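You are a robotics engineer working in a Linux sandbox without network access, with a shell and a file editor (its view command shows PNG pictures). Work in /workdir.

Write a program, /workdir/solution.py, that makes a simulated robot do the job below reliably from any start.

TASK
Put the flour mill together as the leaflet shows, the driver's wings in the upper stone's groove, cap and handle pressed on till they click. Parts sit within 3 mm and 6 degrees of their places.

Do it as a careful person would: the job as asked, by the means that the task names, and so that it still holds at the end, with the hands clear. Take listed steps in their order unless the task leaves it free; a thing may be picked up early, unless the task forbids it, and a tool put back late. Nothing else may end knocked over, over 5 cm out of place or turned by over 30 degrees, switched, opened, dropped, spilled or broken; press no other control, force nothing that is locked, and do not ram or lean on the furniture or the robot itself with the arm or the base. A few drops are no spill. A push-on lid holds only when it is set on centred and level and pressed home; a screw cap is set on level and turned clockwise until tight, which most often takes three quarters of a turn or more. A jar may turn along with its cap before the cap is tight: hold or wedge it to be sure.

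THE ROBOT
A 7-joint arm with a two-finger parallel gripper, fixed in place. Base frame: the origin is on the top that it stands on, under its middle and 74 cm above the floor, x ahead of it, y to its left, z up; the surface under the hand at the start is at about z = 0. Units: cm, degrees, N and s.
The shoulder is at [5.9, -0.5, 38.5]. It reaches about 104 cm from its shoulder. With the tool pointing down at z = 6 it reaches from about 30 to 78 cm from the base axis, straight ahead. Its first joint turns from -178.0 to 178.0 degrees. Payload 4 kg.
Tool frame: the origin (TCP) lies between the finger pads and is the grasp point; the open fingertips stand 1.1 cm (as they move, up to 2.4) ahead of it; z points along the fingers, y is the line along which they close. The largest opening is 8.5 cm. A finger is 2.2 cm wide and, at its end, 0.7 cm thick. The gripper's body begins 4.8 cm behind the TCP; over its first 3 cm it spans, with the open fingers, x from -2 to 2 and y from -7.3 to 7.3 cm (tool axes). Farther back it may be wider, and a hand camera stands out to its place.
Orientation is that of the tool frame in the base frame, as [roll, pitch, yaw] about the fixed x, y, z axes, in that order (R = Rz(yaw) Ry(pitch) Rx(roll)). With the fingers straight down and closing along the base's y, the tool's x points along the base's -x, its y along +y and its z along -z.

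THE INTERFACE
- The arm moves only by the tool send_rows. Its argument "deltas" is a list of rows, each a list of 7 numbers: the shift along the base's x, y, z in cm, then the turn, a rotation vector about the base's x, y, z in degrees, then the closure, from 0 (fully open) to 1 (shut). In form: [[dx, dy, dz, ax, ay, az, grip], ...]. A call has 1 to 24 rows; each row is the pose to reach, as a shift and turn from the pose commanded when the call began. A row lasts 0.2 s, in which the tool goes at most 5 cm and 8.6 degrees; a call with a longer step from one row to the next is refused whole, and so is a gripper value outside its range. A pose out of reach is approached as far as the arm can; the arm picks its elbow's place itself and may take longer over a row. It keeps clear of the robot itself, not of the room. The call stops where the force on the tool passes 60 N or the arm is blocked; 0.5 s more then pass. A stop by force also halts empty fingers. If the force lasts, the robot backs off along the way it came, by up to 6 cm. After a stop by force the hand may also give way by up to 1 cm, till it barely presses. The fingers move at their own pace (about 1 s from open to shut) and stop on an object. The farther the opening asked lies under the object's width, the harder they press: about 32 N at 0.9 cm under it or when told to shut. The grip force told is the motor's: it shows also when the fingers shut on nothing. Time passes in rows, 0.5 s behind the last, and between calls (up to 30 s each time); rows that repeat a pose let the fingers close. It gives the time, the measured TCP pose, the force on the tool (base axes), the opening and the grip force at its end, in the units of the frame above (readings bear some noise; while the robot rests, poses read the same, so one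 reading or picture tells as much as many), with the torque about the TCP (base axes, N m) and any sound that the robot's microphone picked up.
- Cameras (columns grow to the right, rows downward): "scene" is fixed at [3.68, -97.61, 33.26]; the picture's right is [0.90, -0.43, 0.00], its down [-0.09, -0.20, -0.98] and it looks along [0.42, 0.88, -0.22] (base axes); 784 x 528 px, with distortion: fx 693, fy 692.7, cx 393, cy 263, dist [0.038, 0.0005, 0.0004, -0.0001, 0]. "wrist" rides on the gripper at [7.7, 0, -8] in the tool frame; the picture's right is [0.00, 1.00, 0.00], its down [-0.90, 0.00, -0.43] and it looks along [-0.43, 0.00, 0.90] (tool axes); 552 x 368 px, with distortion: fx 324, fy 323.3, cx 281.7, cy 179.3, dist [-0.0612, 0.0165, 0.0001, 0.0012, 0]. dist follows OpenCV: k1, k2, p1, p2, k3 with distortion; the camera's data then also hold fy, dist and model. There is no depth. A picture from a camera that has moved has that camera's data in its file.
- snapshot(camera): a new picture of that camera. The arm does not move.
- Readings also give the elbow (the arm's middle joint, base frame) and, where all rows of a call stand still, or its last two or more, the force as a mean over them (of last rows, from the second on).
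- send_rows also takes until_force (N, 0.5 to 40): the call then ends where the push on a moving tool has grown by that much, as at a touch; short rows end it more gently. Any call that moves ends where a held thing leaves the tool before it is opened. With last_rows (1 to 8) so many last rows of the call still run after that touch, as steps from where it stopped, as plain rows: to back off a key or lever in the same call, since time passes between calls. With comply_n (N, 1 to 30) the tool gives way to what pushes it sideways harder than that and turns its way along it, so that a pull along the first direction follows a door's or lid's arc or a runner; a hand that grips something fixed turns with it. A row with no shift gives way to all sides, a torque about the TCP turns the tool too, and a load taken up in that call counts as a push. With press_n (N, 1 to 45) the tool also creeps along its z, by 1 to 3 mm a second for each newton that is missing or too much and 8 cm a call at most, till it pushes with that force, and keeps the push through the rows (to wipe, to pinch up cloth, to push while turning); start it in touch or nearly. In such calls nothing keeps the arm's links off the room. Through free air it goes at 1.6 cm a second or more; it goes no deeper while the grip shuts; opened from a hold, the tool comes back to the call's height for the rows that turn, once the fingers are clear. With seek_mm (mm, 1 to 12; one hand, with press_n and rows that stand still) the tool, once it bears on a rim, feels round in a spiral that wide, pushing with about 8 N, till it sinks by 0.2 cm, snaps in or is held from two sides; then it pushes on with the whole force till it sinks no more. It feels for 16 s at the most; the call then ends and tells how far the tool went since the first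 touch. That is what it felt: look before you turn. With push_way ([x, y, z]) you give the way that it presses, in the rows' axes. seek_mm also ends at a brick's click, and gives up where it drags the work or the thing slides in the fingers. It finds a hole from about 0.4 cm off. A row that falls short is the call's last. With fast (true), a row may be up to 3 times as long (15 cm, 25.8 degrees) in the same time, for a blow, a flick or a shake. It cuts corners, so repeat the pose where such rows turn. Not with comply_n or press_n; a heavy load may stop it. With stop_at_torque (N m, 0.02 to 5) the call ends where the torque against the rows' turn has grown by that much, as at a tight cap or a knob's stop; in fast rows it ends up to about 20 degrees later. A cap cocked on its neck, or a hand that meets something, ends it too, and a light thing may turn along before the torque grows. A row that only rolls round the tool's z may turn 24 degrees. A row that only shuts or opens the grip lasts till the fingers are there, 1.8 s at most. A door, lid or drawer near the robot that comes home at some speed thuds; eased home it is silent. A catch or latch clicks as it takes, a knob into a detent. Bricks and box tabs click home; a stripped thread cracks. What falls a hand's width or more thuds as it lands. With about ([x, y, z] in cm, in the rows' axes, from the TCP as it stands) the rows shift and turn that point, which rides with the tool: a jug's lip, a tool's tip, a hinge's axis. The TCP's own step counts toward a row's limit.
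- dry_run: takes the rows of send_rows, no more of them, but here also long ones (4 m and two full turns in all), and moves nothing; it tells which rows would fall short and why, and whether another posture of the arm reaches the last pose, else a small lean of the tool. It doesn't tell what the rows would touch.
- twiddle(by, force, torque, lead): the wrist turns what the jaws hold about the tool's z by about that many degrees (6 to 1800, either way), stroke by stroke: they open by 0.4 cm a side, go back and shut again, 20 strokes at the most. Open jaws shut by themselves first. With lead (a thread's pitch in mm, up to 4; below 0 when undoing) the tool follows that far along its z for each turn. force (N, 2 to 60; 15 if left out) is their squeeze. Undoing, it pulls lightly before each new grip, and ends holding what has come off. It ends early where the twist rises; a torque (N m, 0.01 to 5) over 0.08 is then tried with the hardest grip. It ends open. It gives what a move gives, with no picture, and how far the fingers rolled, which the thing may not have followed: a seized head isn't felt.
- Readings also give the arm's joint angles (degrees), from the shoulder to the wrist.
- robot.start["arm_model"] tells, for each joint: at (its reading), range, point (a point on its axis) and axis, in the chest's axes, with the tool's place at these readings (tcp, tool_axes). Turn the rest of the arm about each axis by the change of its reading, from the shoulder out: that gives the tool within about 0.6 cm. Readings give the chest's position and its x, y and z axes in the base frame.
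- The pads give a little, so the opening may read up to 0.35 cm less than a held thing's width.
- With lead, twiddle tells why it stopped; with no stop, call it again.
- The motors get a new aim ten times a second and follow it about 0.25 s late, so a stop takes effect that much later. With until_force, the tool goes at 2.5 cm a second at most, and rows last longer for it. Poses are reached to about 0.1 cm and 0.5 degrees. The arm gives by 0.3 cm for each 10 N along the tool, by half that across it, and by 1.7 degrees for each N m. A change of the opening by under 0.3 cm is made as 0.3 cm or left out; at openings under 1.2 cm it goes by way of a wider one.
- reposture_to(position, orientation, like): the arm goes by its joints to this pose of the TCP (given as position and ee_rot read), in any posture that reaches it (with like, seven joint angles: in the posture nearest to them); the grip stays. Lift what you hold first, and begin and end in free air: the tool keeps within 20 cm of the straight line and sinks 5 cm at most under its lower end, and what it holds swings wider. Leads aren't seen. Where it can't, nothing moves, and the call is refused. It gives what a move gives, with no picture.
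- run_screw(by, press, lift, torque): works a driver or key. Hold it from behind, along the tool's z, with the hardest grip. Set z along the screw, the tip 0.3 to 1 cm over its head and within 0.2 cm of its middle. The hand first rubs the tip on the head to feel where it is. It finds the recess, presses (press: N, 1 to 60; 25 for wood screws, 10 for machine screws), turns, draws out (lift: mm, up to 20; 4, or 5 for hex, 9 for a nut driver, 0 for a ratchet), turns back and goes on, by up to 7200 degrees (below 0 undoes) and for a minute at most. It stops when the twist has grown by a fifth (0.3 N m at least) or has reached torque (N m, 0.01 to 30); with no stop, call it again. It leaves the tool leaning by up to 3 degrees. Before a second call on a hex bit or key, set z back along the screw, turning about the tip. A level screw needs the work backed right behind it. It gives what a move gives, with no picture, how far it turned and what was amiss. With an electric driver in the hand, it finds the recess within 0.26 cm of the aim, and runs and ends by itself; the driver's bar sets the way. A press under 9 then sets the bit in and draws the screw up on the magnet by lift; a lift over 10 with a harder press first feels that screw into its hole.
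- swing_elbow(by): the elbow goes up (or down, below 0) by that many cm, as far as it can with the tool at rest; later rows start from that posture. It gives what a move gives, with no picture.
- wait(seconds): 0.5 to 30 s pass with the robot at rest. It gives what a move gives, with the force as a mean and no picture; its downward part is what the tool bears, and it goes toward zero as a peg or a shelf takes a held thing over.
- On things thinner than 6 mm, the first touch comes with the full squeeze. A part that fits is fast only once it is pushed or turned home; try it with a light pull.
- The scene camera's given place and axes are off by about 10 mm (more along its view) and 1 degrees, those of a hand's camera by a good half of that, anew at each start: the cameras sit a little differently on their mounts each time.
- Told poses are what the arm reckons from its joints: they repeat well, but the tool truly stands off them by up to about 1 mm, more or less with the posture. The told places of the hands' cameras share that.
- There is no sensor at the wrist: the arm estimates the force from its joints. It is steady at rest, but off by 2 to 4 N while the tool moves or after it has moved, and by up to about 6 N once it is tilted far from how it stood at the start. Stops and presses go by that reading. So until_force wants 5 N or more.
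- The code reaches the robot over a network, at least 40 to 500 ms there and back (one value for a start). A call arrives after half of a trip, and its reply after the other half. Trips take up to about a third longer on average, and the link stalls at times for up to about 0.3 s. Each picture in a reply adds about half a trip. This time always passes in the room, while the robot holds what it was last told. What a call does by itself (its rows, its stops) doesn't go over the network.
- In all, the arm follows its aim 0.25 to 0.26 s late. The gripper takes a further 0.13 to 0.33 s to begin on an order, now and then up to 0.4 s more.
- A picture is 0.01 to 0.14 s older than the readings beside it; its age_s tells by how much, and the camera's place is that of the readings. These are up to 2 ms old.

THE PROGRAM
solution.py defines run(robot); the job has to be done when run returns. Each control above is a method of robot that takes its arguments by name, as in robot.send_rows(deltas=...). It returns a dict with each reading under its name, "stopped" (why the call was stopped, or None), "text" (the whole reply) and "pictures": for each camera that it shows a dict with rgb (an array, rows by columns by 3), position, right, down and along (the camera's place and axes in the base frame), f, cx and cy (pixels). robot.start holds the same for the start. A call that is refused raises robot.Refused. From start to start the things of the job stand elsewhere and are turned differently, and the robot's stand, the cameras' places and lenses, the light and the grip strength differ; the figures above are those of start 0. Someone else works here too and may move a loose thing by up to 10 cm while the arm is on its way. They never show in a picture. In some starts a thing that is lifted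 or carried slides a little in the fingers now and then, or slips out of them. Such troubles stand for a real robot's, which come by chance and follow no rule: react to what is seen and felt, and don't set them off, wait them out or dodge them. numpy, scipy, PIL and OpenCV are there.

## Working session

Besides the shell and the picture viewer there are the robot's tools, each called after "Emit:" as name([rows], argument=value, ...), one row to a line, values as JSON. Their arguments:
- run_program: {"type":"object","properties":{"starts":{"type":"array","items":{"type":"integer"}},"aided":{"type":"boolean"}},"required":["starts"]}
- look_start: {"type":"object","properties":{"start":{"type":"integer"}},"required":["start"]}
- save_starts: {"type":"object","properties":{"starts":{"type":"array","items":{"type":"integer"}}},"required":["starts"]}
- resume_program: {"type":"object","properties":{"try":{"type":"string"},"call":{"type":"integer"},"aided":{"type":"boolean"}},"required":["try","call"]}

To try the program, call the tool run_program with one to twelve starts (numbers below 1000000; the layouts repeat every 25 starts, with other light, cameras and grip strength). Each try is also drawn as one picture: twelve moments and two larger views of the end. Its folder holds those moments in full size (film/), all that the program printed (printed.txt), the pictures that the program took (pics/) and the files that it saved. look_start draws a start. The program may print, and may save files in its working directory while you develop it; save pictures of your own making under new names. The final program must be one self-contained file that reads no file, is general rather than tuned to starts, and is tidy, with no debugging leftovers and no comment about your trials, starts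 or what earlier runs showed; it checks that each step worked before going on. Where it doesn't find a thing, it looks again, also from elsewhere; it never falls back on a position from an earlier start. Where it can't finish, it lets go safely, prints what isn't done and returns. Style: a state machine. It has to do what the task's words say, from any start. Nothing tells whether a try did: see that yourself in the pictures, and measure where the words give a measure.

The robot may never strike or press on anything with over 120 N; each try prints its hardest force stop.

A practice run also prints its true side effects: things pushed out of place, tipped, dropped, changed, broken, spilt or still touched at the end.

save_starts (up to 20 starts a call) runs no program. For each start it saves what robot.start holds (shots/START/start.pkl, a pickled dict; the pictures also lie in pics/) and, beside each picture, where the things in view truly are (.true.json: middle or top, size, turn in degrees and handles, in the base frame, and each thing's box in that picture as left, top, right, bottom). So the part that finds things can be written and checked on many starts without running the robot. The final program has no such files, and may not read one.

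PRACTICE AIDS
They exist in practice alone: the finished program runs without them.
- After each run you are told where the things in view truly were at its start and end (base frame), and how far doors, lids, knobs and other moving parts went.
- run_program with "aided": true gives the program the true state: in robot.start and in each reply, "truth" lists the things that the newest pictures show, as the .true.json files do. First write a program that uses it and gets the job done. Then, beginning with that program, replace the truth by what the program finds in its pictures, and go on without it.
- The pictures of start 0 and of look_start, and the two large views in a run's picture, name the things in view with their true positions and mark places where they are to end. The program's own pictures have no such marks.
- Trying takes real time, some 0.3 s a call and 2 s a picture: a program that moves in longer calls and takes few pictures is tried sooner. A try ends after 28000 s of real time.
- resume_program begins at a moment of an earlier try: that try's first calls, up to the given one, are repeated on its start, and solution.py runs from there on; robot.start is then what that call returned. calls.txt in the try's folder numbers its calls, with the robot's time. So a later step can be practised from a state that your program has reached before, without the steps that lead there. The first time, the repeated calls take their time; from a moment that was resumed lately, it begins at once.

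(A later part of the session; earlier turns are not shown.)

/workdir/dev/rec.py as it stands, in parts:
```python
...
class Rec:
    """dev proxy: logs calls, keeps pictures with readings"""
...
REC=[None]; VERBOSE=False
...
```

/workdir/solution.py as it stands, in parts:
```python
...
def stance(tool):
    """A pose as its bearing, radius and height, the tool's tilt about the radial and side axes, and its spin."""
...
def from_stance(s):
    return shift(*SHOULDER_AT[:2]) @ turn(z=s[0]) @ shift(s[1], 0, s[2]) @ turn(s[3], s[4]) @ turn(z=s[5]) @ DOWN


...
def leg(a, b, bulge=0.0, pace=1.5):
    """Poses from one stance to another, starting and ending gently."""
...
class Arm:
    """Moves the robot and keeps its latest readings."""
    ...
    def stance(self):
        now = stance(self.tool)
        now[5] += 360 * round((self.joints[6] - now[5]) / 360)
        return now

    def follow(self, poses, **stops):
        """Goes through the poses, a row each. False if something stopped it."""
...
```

View /workdir/tmp/m.png

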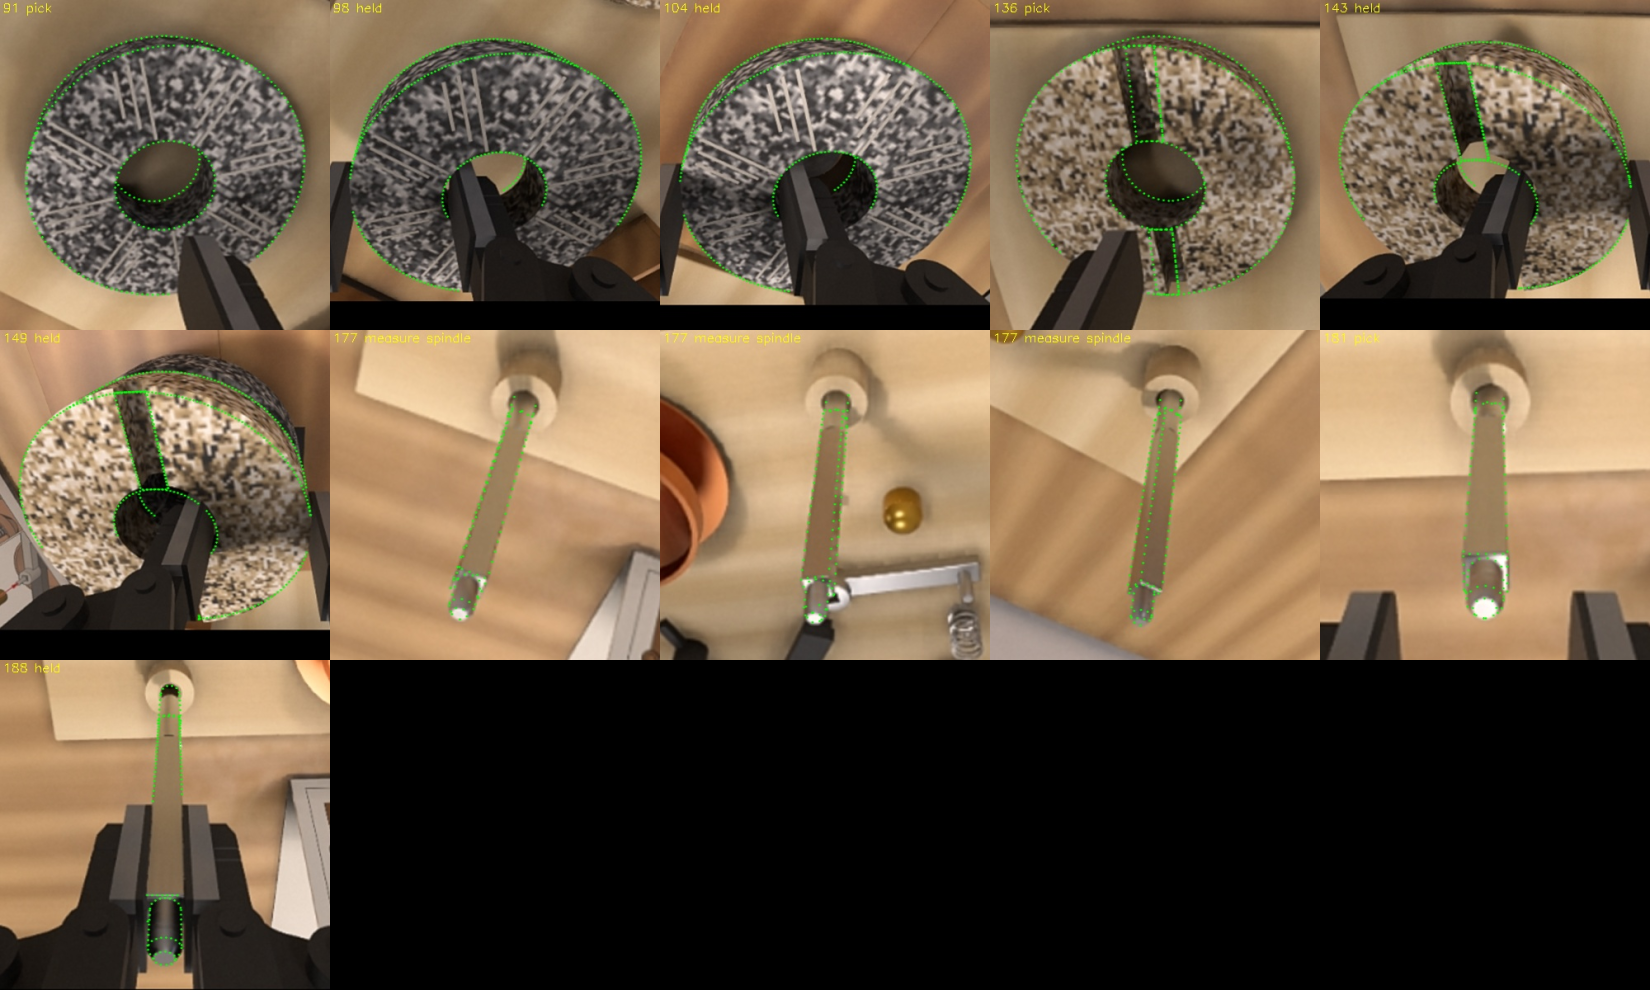

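```bash
cd /workdir && grep -o 'stopped in row.*' runs/011_start0/log.txt | cut -c1-330 | sort -u | tail -2; cat > dev/ex5.py <<'E'

def run(robot):
    r=REC[0]=Rec(robot); a=Arm(r); rng=np.random.default_rng(0)
    goal=from_stance([-14,46,30,0,0,20])
    a.follow(leg(a.stance(),stance(goal),0,4.5))
    def P(): return np.array(r.last['position'])
    def rows(d,n=1,hold=0,**k): r.send_rows(deltas=[[*map(float,np.array(d)*(i+1)/n),0,0,0,0.] for i in range(n)]+[[*map(float,d),0,0,0,0.]]*hold,**k)
    def cam(): return np.array(r.snapshot(camera='wrist')['pictures']['wrist']['position'])
    r.wait(seconds=1); p0=P(); cmd=np.zeros(3); out=[]
    for d,n in [((0.03,0,0),1)]*4+[((-0.03,0,0),1)]*4+[((0,0.03,0),1)]*4+[((0,-0.03,0),1)]*4+[((0,0,-1),5),((0,0,-1),5),((0,0,-3),8),((0,0,1),5),((0,0,4),8),((2,2,0),3),((-2,-2,0),3),((0,0,0),1),((0,0,0),1)]:
        rows(d,n); cmd+=d; e1=P()-p0-cmd; r.wait(seconds=0.5); e2=P()-p0-cmd; r.wait(seconds=2); e3=P()-p0-cmd
        print(d,e1,e2,e3,r.last['contact_force'])
E
cat src/[a-k]_*.py dev/rec.py dev/ex5.py > solution.py
```

```text
stopped in row 16: the force on the tool changed by as much as was asked; the commanded pose now lies on the row's line,as far along as the tool got ["stopped in row 16: the force on the tool changed by as much as was asked; the commanded pose now lies on the row's line,as far along as the tool got"]
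stopped in row 7: the held thing left the tool; the commanded pose is now the measured one ['heard: thud','stopped in row 7: the held thing left the tool; the commanded pose is now the measured one']
```

Emit:
run_program(starts=[2], aided=true)

```text
start 2: the program ran to its end; ended at 127 s after 78 calls; force stops 0; side effects: none; picture: runs/012_start2/film.png
truly, at the start (base frame, cm): flour mill housing middle [53.6, -11.7, 3.5], turned 49.0 degrees; bed stone middle [48.0, -32.6, 2.1], turned -168.0 degrees; runner stone middle [29.7, -42.8, 2.1], turned -53.0 degrees; wooden hoop middle [16.5, -22.4, 3.4], turned -32.0 degrees; flour drawer middle [36.0, -20.3, 2.9], turned 37.0 degrees; spindle middle [67.5, 19.4, 8.8], turned 45.0 degrees; winged driver middle [67.5, -0.4, 2.2], turned 45.0 degrees; short spring middle [78.1, 6.0, 2.6], turned 117.0 degrees; hopper middle [60.8, 7.8, 3.3], turned 45.0 degrees; bearing bar middle [73.8, -4.0, 1.9], turned 45.0 degrees; mill crank middle [81.1, 11.6, 2.5], turned 147.0 degrees; crank handle middle [71.2, 10.2, 2.2], turned 46.0 degrees; spindle cap middle [87.5, 4.8, 2.0], turned 24.0 degrees; millstone board middle [33.9, -29.9, 0.5], turned 37.0 degrees; flour mill leaflet middle [34.0, 11.5, 13.3], turned 43.0 degrees; hopper board middle [71.1, 7.4, 1.9], turned 45.0 degrees
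truly, at the end (base frame, cm): flour mill housing middle [53.6, -11.7, 3.5], turned 49.0 degrees; bed stone middle [48.0, -32.6, 2.1], turned -168.0 degrees; runner stone middle [29.7, -42.8, 2.1], turned -53.0 degrees; wooden hoop middle [16.5, -22.4, 3.4], turned -32.0 degrees; flour drawer middle [36.0, -20.3, 2.9], turned 37.0 degrees; spindle middle [67.5, 19.4, 8.8], turned 45.0 degrees; winged driver middle [67.5, -0.4, 2.2], turned 45.0 degrees; short spring middle [78.1, 6.0, 2.6], turned 117.0 degrees; hopper middle [60.8, 7.8, 3.3], turned 45.0 degrees; bearing bar middle [73.8, -4.0, 1.9], turned 45.0 degrees; mill crank middle [81.1, 11.6, 2.5], turned 147.0 degrees; crank handle middle [71.2, 10.2, 2.2], turned 46.0 degrees; spindle cap middle [87.5, 4.8, 2.0], turned 24.0 degrees; flour mill leaflet middle [34.0, 11.5, 13.3], turned 43.0 degrees; millstone board middle [33.9, -29.9, 0.5], turned 37.0 degrees; hopper board middle [71.1, 7.4, 1.9], turned 45.0 degrees
(0.03, 0, 0) [-0.03  0.    0.  ] [-0.03  0.    0.  ] [-0.03  0.    0.  ] [1.6, -0.6, -2.0]
(0.03, 0, 0) [-0.06  0.    0.  ] [-0.06  0.    0.  ] [-0.06  0.    0.  ] [1.6, -0.6, -1.9]
(0.03, 0, 0) [-0.03  0.1   0.03] [-0.03  0.1   0.03] [-0.03  0.1   0.03] [2.0, -0.8, -0.7]
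(0.03, 0, 0) [0.01 0.03 0.03] [0.01 0.03 0.02] [0.01 0.03 0.02] [2.0, -1.7, 1.0]
(-0.03, 0, 0) [0.04 0.03 0.02] [0.04 0.03 0.02] [0.04 0.03 0.02] [2.0, -1.7, 1.0]
(-0.03, 0, 0) [-0.03  0.1  -0.01] [-0.02  0.09  0.  ] [-0.02  0.09  0.  ] [3.4, -0.6, 0.9]
(-0.03, 0, 0) [0.01 0.09 0.  ] [0.01 0.09 0.  ] [0.01 0.09 0.  ] [3.4, -0.6, 1.0]
(-0.03, 0, 0) [-0.01 -0.01  0.  ] [ 0.   -0.01  0.01] [ 0.   -0.01  0.  ] [3.5, 0.1, 0.3]
(0, 0.03, 0) [ 0.   -0.04  0.  ] [ 0.   -0.04  0.  ] [ 0.   -0.04  0.  ] [3.5, 0.0, 0.2]
(0, 0.03, 0) [0.05 0.04 0.01] [0.05 0.04 0.  ] [0.05 0.04 0.  ] [3.2, -0.2, 0.1]
(0, 0.03, 0) [-0.06  0.06  0.  ] [-0.05  0.06  0.01] [-0.05  0.06  0.01] [2.1, -1.5, -1.1]
(0, 0.03, 0) [-0.05  0.03  0.01] [-0.05  0.03  0.01] [-0.05  0.03  0.01] [2.1, -1.4, -1.0]
(0, -0.03, 0) [-0.05  0.06  0.01] [-0.05  0.06  0.01] [-0.05  0.06  0.01] [2.1, -1.4, -1.0]
(0, -0.03, 0) [-0.05  0.09  0.01] [-0.05  0.09  0.01] [-0.05  0.09  0.01] [2.1, -1.5, -1.0]
(0, -0.03, 0) [-0.05  0.12  0.01] [-0.02  0.08  0.03] [-0.02  0.08  0.02] [2.0, -0.4, 2.2]
(0, -0.03, 0) [-0.02  0.11  0.02] [-0.02  0.11  0.02] [-0.02  0.11  0.02] [2.1, -0.3, 2.1]
(0, 0, -1) [-0.04  0.03 -0.02] [-0.03  0.05  0.  ] [-0.03  0.05  0.  ] [2.0, -1.3, 2.0]
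(0, 0, -1) [-0.02  0.04 -0.04] [0.   0.04 0.  ] [0.   0.04 0.  ] [2.6, -0.9, 1.3]
(0, 0, -3) [-0.05  0.07 -0.05] [-0.03  0.07  0.  ] [-0.04  0.07  0.  ] [0.8, -1.0, -0.2]
(0, 0, 1) [-0.02  0.05  0.05] [-0.04  0.06  0.  ] [-0.04  0.06  0.  ] [1.3, -1.3, 0.1]
(0, 0, 4) [-0.06  0.02  0.05] [-0.06 -0.01 -0.02] [-0.06 -0.01 -0.01] [1.7, 0.3, -0.7]
(2, 2, 0) [-0.02  0.05  0.02] [-0.03  0.06  0.02] [-0.03  0.06  0.02] [0.6, -2.5, -0.3]
(-2, -2, 0) [-0.07  0.07  0.  ] [-0.04  0.09 -0.01] [-0.03  0.09  0.  ] [1.7, -2.1, 0.0]
(0, 0, 0) [-0.04  0.09  0.  ] [-0.04  0.09  0.  ] [-0.04  0.09  0.  ] [1.7, -2.2, 0.0]
(0, 0, 0) [-0.04  0.1   0.  ] [-0.04  0.1   0.  ] [-0.04  0.1   0.  ] [1.7, -2.2, 0.1]
```

```bash
cd /workdir && ls src dev runs && wc -l src/*.py && cat src/a_math.py src/b_shape.py src/c_parts.py
```

```text
dev:
base0.py
build.sh
ex1.py
ex2.py
ex3.py
ex4.py
ex5.py
lib.py
m1.py
measure.py
measure2.py
models0.py
mont.py
ov.py
rec.py
t1.py
t10.py
t11.py
t2.py
t3.py
t4.py
t5.py
t6.py
t7.py
t8.py
t9.py

runs:
002_start1
003_start3
004_start3
005_start2
005_start5
006_start2
006_start5
007_start2
007_start5
008_start2
008_start5
009_start0
009_start1
009_start11
009_start2
009_start3
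009_start4
009_start6
009_start7
009_start8
009_start9
010_start0
010_start3
011_start0
012_start2

src:
a_math.py
b_shape.py
c_parts.py
d_view.py
e_fit.py
f_kin.py
g_find.py
h_world.py
i_plan.py
j_arm.py
k_eyes.py
n_job.py
   85 src/a_math.py
   89 src/b_shape.py
  133 src/c_parts.py
  204 src/d_view.py
   59 src/e_fit.py
  118 src/f_kin.py
  141 src/g_find.py
   51 src/h_world.py
  177 src/i_plan.py
   69 src/j_arm.py
  184 src/k_eyes.py
  161 src/n_job.py
 1471 total
import math
from collections import namedtuple
from functools import cached_property, lru_cache
from itertools import product

import cv2
import numpy as np
from scipy.linalg import block_diag
from scipy.spatial.transform import Rotation

# ----------------------------------------------------------------------------
# Poses: 4 x 4 matrices, in cm and degrees
# ----------------------------------------------------------------------------

X, Y, Z = np.eye(3)


def unit(v):
    v = np.asarray(v, float)
    return v / np.maximum(np.linalg.norm(v, axis=-1, keepdims=True), 1e-12)


def pose(place=(0, 0, 0), axes=None):
    out = np.eye(4)
    out[:3, 3] = place
    if axes is not None:
        out[:3, :3] = axes
    return out


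def shift(x=0.0, y=0.0, z=0.0):
    return pose((x, y, z))


def turn(x=0.0, y=0.0, z=0.0):
    """The turn by a rotation vector."""
    return pose(axes=cv2.Rodrigues(np.radians([float(x), float(y), float(z)]))[0])


def inverse(a):
    return pose(-a[:3, :3].T @ a[:3, 3], a[:3, :3].T)


def apply(a, points):
    return np.asarray(points, float) @ a[:3, :3].T + a[:3, 3]


def rotvec(a):
    return Rotation.from_matrix(a[:3, :3]).as_rotvec(degrees=True)


def nudged(a, step, about=None):
    """The pose a, turned by step[3:] about a point (its origin) and shifted by step[:3]."""
    about = a[:3, 3] if about is None else np.asarray(about, float)
    return pose(about + step[:3]) @ turn(*step[3:]) @ pose(-about) @ a


def change(a, b):
    """The step that takes the pose a to the pose b."""
    return np.r_[b[:3, 3] - a[:3, 3], rotvec(b @ inverse(a))]


def angle(u, v):
    return math.degrees(math.acos(max(-1.0, min(1.0, np.dot(u, v) / math.sqrt(np.dot(u, u) * np.dot(v, v) + 1e-24)))))


def heading(v):
    return math.degrees(math.atan2(v[1], v[0]))


def wrap(degrees, period=360.0):
    return (degrees + period / 2) % period - period / 2


def swing(u, v):
    """The least turn that takes the direction u to v."""
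    return turn(*(unit(np.cross(u, v)) * angle(u, v)))


def between(a, b, share):
    return nudged(a, change(a, b) * share)


def raised(a, height):
    return shift(z=height) @ a


# ----------------------------------------------------------------------------
# Shapes
# ----------------------------------------------------------------------------

class Shape:
    """A body made of flat four-cornered faces, with the edges between them."""

    def __init__(self, corners, faces, stuff, edges, sides, marks):
        self.corners, self.faces, self.stuff = corners, faces, stuff
        self.edges, self.sides, self.marks = edges, sides, marks
        quads = corners[faces]
        across = np.cross(quads[:, 2] - quads[:, 0], quads[:, 3] - quads[:, 1])
        self.areas = np.linalg.norm(across, axis=1) / 2
        self.normals = unit(across)
        self.centres = quads.mean(1)
        self.offsets = (self.normals * self.centres).sum(1)
        bend = (self.normals[sides[:, 0]] * self.normals[sides[:, 1]]).sum(1)
        self.sharp = (bend < 0.88) & marks
        self.middle = (corners.min(0) + corners.max(0)) / 2
        self.radius = np.linalg.norm(corners - self.middle, axis=1).max()

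    def __add__(self, other):
        corners, faces = len(self.corners), len(self.faces)
        return Shape(np.vstack([self.corners, other.corners]),
                     np.vstack([self.faces, other.faces + corners]),
                     np.r_[self.stuff, other.stuff],
                     np.vstack([self.edges, other.edges + corners]),
                     np.vstack([self.sides, other.sides + faces]),
                     np.r_[self.marks, other.marks])

    def moved(self, by):
        return Shape(apply(by, self.corners), self.faces, self.stuff, self.edges, self.sides, self.marks)

    def scatter(self, count):
        """Points spread evenly over the surface."""
        k = np.arange(count) + 0.5
        face = np.searchsorted(np.cumsum(self.areas) / self.areas.sum(), k / count)
        u, v = (k * 0.7548777 % 1)[:, None], (k * 0.5698403 % 1)[:, None]
        q = self.corners[self.faces[face]]
        return (q[:, 0] * (1 - u) + q[:, 1] * u) * (1 - v) + (q[:, 3] * (1 - u) + q[:, 2] * u) * v

    @cached_property
    def specks(self):
        return self.scatter(30)

    @cached_property
    def cloud(self):
        """Points on the surface and the edges, close enough to keep a finger out."""
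        spacing = max(0.3, math.sqrt(self.areas.sum() / 1500))
        rims = [np.linspace(a, b, 2 + int(np.linalg.norm(b - a) / spacing))
                for a, b in self.corners[self.edges[self.sharp]]]
        return np.unique(np.vstack([self.scatter(int(self.areas.sum() / spacing ** 2))] + rims).round(2), axis=0)


def sweep(outline, profile, stuff, plain=()):
    """A closed profile of (scale, z) pairs, swept round an outline. Rings in plain show no edge."""
    n, m = len(outline), len(profile)
    corners = np.array([(x * r, y * r, z) for r, z in profile for x, y in outline], float)
    i, j = (a.ravel() for a in np.mgrid[:m, :n])
    here, beside, above = i * n + j, i * n + (j + 1) % n, (i + 1) % m * n + j
    faces = np.c_[here, beside, (i + 1) % m * n + (j + 1) % n, above]
    edges = np.r_[np.c_[here, beside], np.c_[here, above]]
    sides = np.r_[np.c_[here, (i - 1) % m * n + j], np.c_[here, i * n + (j - 1) % n]]
    radii = np.array([r for r, _ in profile])
    real = np.r_[radii[i] > 0, radii[i] + radii[(i + 1) % m] > 0]
    marks = np.r_[~np.isin(i, plain), np.ones(n * m, bool)]
    return Shape(corners, faces, np.full(n * m, stuff), edges[real], sides[real], marks[real])


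def lathe(profile, stuff, count=32, plain=()):
    """A turned body; its profile of (radius, z) goes up on the outside."""
    turns = np.arange(count) * 2 * math.pi / count
    return sweep(np.c_[np.cos(turns), np.sin(turns)], profile, stuff, plain)


def disc(radius, low, high, stuff):
    return lathe([(0, low), (radius, low), (radius, high), (0, high)], stuff, 24)


def box(xs, ys, zs, stuff):
    a, b = (xs[1] - xs[0]) / 2, (ys[1] - ys[0]) / 2
    body = sweep([(a, -b), (a, b), (-a, b), (-a, -b)], [(0, zs[0]), (1, zs[0]), (1, zs[1]), (0, zs[1])], stuff)
    return body.moved(shift(xs[0] + a, ys[0] + b))


def both(size):
    return -size / 2, size / 2


# ----------------------------------------------------------------------------
# The kit. Each part's origin is on its axis, at its foot, as it sits in the mill.
# The mill's frame: origin under the bush, x to the right, the drawer at -y.
# ----------------------------------------------------------------------------

WOOD, OAK, PINE, TIMBER, STEEL, MIRROR, IRON, SHADE, COPPER, BRASS, GRANITE, SANDSTONE, PAPER = range(13)
PRINT = 0.01

DECK, BUSH_TOP, FRONT, SILL = 6.2, 7.0, -9.5, 0.7
STONE, GROOVE = 2.2, 0.8
SPINDLE_LENGTH, SHOULDER = 15.5, 14.25
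PIN_AT, PIN_TOP = 8.2, 2.9
BOARD = 1.0


def housing_shape():
    bush = lathe([(0.75, DECK), (1.7, DECK), (1.7, 6.58), (1.4, BUSH_TOP), (0.75, BUSH_TOP)], STEEL)
    return (box(both(17), (FRONT, 7), (SILL, DECK), OAK) + box(both(17), (FRONT, 7), (0, SILL), SHADE) + bush
            + box(both(2.8), (-5.2, -4.2), (DECK, DECK + PRINT), SHADE)
            + box(both(5.65), (FRONT - PRINT, FRONT), (SILL, 4.25), SHADE))


def stone_shape(stuff):
    return lathe([(1.8, 0), (5, 0), (5, STONE), (1.8, STONE)], stuff, 48)


def runner_shape():
    half = box((1.8, 5), both(0.9), (STONE, STONE + PRINT), SHADE)
    return stone_shape(SANDSTONE) + half + half.moved(turn(z=180))


def spindle_shape():
    return (lathe([(0, 0), (0.3, 0), (0.5, 0.3), (0.5, 4.2), (0, 4.2)], MIRROR, 16)
            + box(both(0.87), both(0.87), (4.2, SHOULDER), MIRROR)
            + lathe([(0, SHOULDER), (0.35, SHOULDER), (0.35, 15.27), (0.22, SPINDLE_LENGTH), (0, SPINDLE_LENGTH)],
                    STEEL, 16))


def driver_shape():
    return (disc(1.18, 0, 2.4, IRON) + box(both(7.2), both(0.79), (0.2, 0.8), IRON)
            + box(both(0.93), both(0.93), (2.4, 2.4 + PRINT), MIRROR))


def hopper_shape():
    return lathe([(5.1, 0), (5.3, 0), (5.3, 0.6), (5.85, 0.6), (5.85, 0.8), (2.5, 0.81), (5, 3.3), (5, 4.6),
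                  (4.7, 4.6), (4.7, 3.32), (1.98, 0.78), (1.98, 0.6), (5.1, 0.6)], COPPER, 40)


def bar_shape():
    foot = box((5.33, 5.7), both(1.75), (0, 0.7), IRON)
    return (box(both(11.4), both(2.2), (0.7, 1.7), IRON) + disc(0.71, 1.7, 1.7 + PRINT, MIRROR)
            + foot + foot.moved(turn(z=180)))


def crank_shape():
    pin = lathe([(0, 0.8), (0.39, 0.8), (0.39, 2.6), (0.26, PIN_TOP), (0, PIN_TOP)], STEEL, 16)
    return (disc(1.17, 0, 1.58, STEEL) + box((0.6, 9.2), both(1.55), (0, 0.8), STEEL) + pin.moved(shift(PIN_AT))
            + box(both(0.93), both(0.93), (1.58, 1.58 + PRINT), MIRROR))


def drawer_shape():
    walls = sweep([(1, -1), (1, 1), (-1, 1), (-1, -1)],
                  [(0, 0), (1, 0), (1, 3.17), (0.5, 3.17), (0.5, 0.4), (0, 0.4)], WOOD)
    side, inner = np.sign(walls.corners[:, :2]), np.abs(walls.corners[:, :1]) < 1
    walls.corners[:, :2] = side * (np.array([2.8, 3.9]) - inner * np.where(side < 0, [0.38, PRINT], 0.38))
    knob = lathe([(0, 0.56), (0.48, 0.56), (0.48, 1.3), (0.88, 1.3), (0.88, 2.1), (0.7, 2.3), (0, 2.3)], IRON, 20)
    return (walls.moved(shift(y=3.9)) + box(both(6.6), (-0.56, 0), (0, 3.68), WOOD)
            + knob.moved(shift(z=2) @ turn(x=90)))


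def cap_shape():
    return lathe([(0, 0), (1.09, 0), (1.09, 1.35), (0.99, 1.66), (0.57, 2), (0, 2)], BRASS, plain=(2, 3, 4))


def handle_shape():
    return lathe([(0, 0), (1, 0), (1.1, 2.12), (1.3, 3.4), (1.2, 4.2), (0.74, 4.6), (0, 4.6)], WOOD, plain=(2, 3, 4, 5))


def leaflet_shape():
    sheet = box(both(42), (0, 0.3), (0, 30.2), PAPER).moved(shift(0, -9.4, 0.4) @ turn(x=-30))
    return sheet + box(both(42), both(19.3), (0, 0.3), PAPER)


def pinch(centre, width, about=0, cost=0.0):
    """A place for the pads: they close along y through the centre, turned about the part's axis."""
    return turn(z=about) @ pose(centre), width, cost


class Part:
    """A thing's shape, the turn after which it looks the same (0: round), and the rolls at which it can lie."""

    def __init__(self, shape, period, rolls=(0,), pinches=()):
        self.shape, self.period, self.pinches = shape, period, pinches
        self.turns = [turn(z=yaw) for yaw in range(0, 360, period or 15)]
        self.rests = []
        for roll in rolls:
            rolled = turn(x=roll) @ pose(-shape.middle)
            self.rests.append(shift(z=-apply(rolled, shape.corners)[:, 2].min()) @ rolled)


PARTS = {
    "housing": Part(housing_shape(), 360),
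    "bed stone": Part(stone_shape(GRANITE), 0, (0,), [pinch((0, 3.21, 1.8), 3.58)]),
    "runner stone": Part(runner_shape(), 180, (0,), [pinch((0, 3.21, 1.7), 3.58, about, abs(about) / 100)
                                                     for about in range(-45, 46, 15)]),
    "spindle": Part(spindle_shape(), 90, (0, 90), [pinch((0, 0, 12.4), 0.87), pinch((0, 0, 9), 0.87, cost=1)]),
    "driver": Part(driver_shape(), 180, (0, 90, 180), [pinch((0, 0, 1.9), 2.36, about, abs(about) / 100)
                                                       for about in range(-45, 46, 15)]),
    "spring": Part(lathe([(0.86, 0), (1.04, 0), (1.04, 3.15), (0.86, 3.15)], STEEL, 24), 0, (0, 90),
                   [pinch((0, 0, 2.2), 2.08)]),
    "hoop": Part(lathe([(5.39, 0), (5.85, 0), (5.85, 5.4), (5.39, 5.4)], WOOD, 48), 0, (0, 90),
                 [pinch((0, 5.56, 5.2), 0.58)]),
    "hopper": Part(hopper_shape(), 0, (0, 103, 180), [pinch((0, 4.78, 4.35), 0.44)]),
    "bar": Part(bar_shape(), 180, (0, 90, 180), [pinch((0, 0, 1.5), 2.2), pinch((2.5, 0, 1.5), 2.2, cost=1)]),
    "crank": Part(crank_shape(), 360, (0, 90, -90, 140, -140),
                  [pinch((0, 0, 1.2), 2.34, about, abs(about) / 100) for about in range(-45, 46, 15)]
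                  + [pinch((2.9, 0, 0.7), 1.55, cost=1.5), (shift(3.3, 0, 0.4) @ turn(x=90), 0.8, 0.5),
                     (shift(PIN_AT, 0, 1.9) @ turn(z=90), 0.78, 2.0), (shift(0, 0, 1.3) @ turn(z=90), 2.34, 2.0)]),
    "cap": Part(cap_shape(), 0, (0, 90, 180), [pinch((0, 0, 1.2), 2.18)]),
    "handle": Part(handle_shape(), 0, (0, 85, 180), [pinch((0, 0, 3.2), 2.6)]),
    "drawer": Part(drawer_shape(), 360, (0, 180), [(shift(0, 1.45, 2.2) @ turn(z=90), 5.6, 0.0)]),
    "board": Part(box(both(28), both(30), (0, BOARD), PINE), 180),
    "leaflet": Part(leaflet_shape(), 360),
}

# A board carries a socket, in which the spindle stands, and a peg.
SOCKET_AT = shift(6, 11, BOARD)
FITTINGS = (lathe([(0.6, 0), (1.3, 0), (1.3, 2.8), (0.6, 2.8)], MIRROR, 24)
            + disc(0.45, 0, 1.5, MIRROR).moved(shift(-2, -7)))
ROBOT_STAND = (box(both(24), (-12, 22.5), (0, 10), IRON) + disc(4, 10, 80, IRON).moved(shift(-3, 17.5))
               + disc(7, 10, 45, IRON).moved(shift(2)))
```

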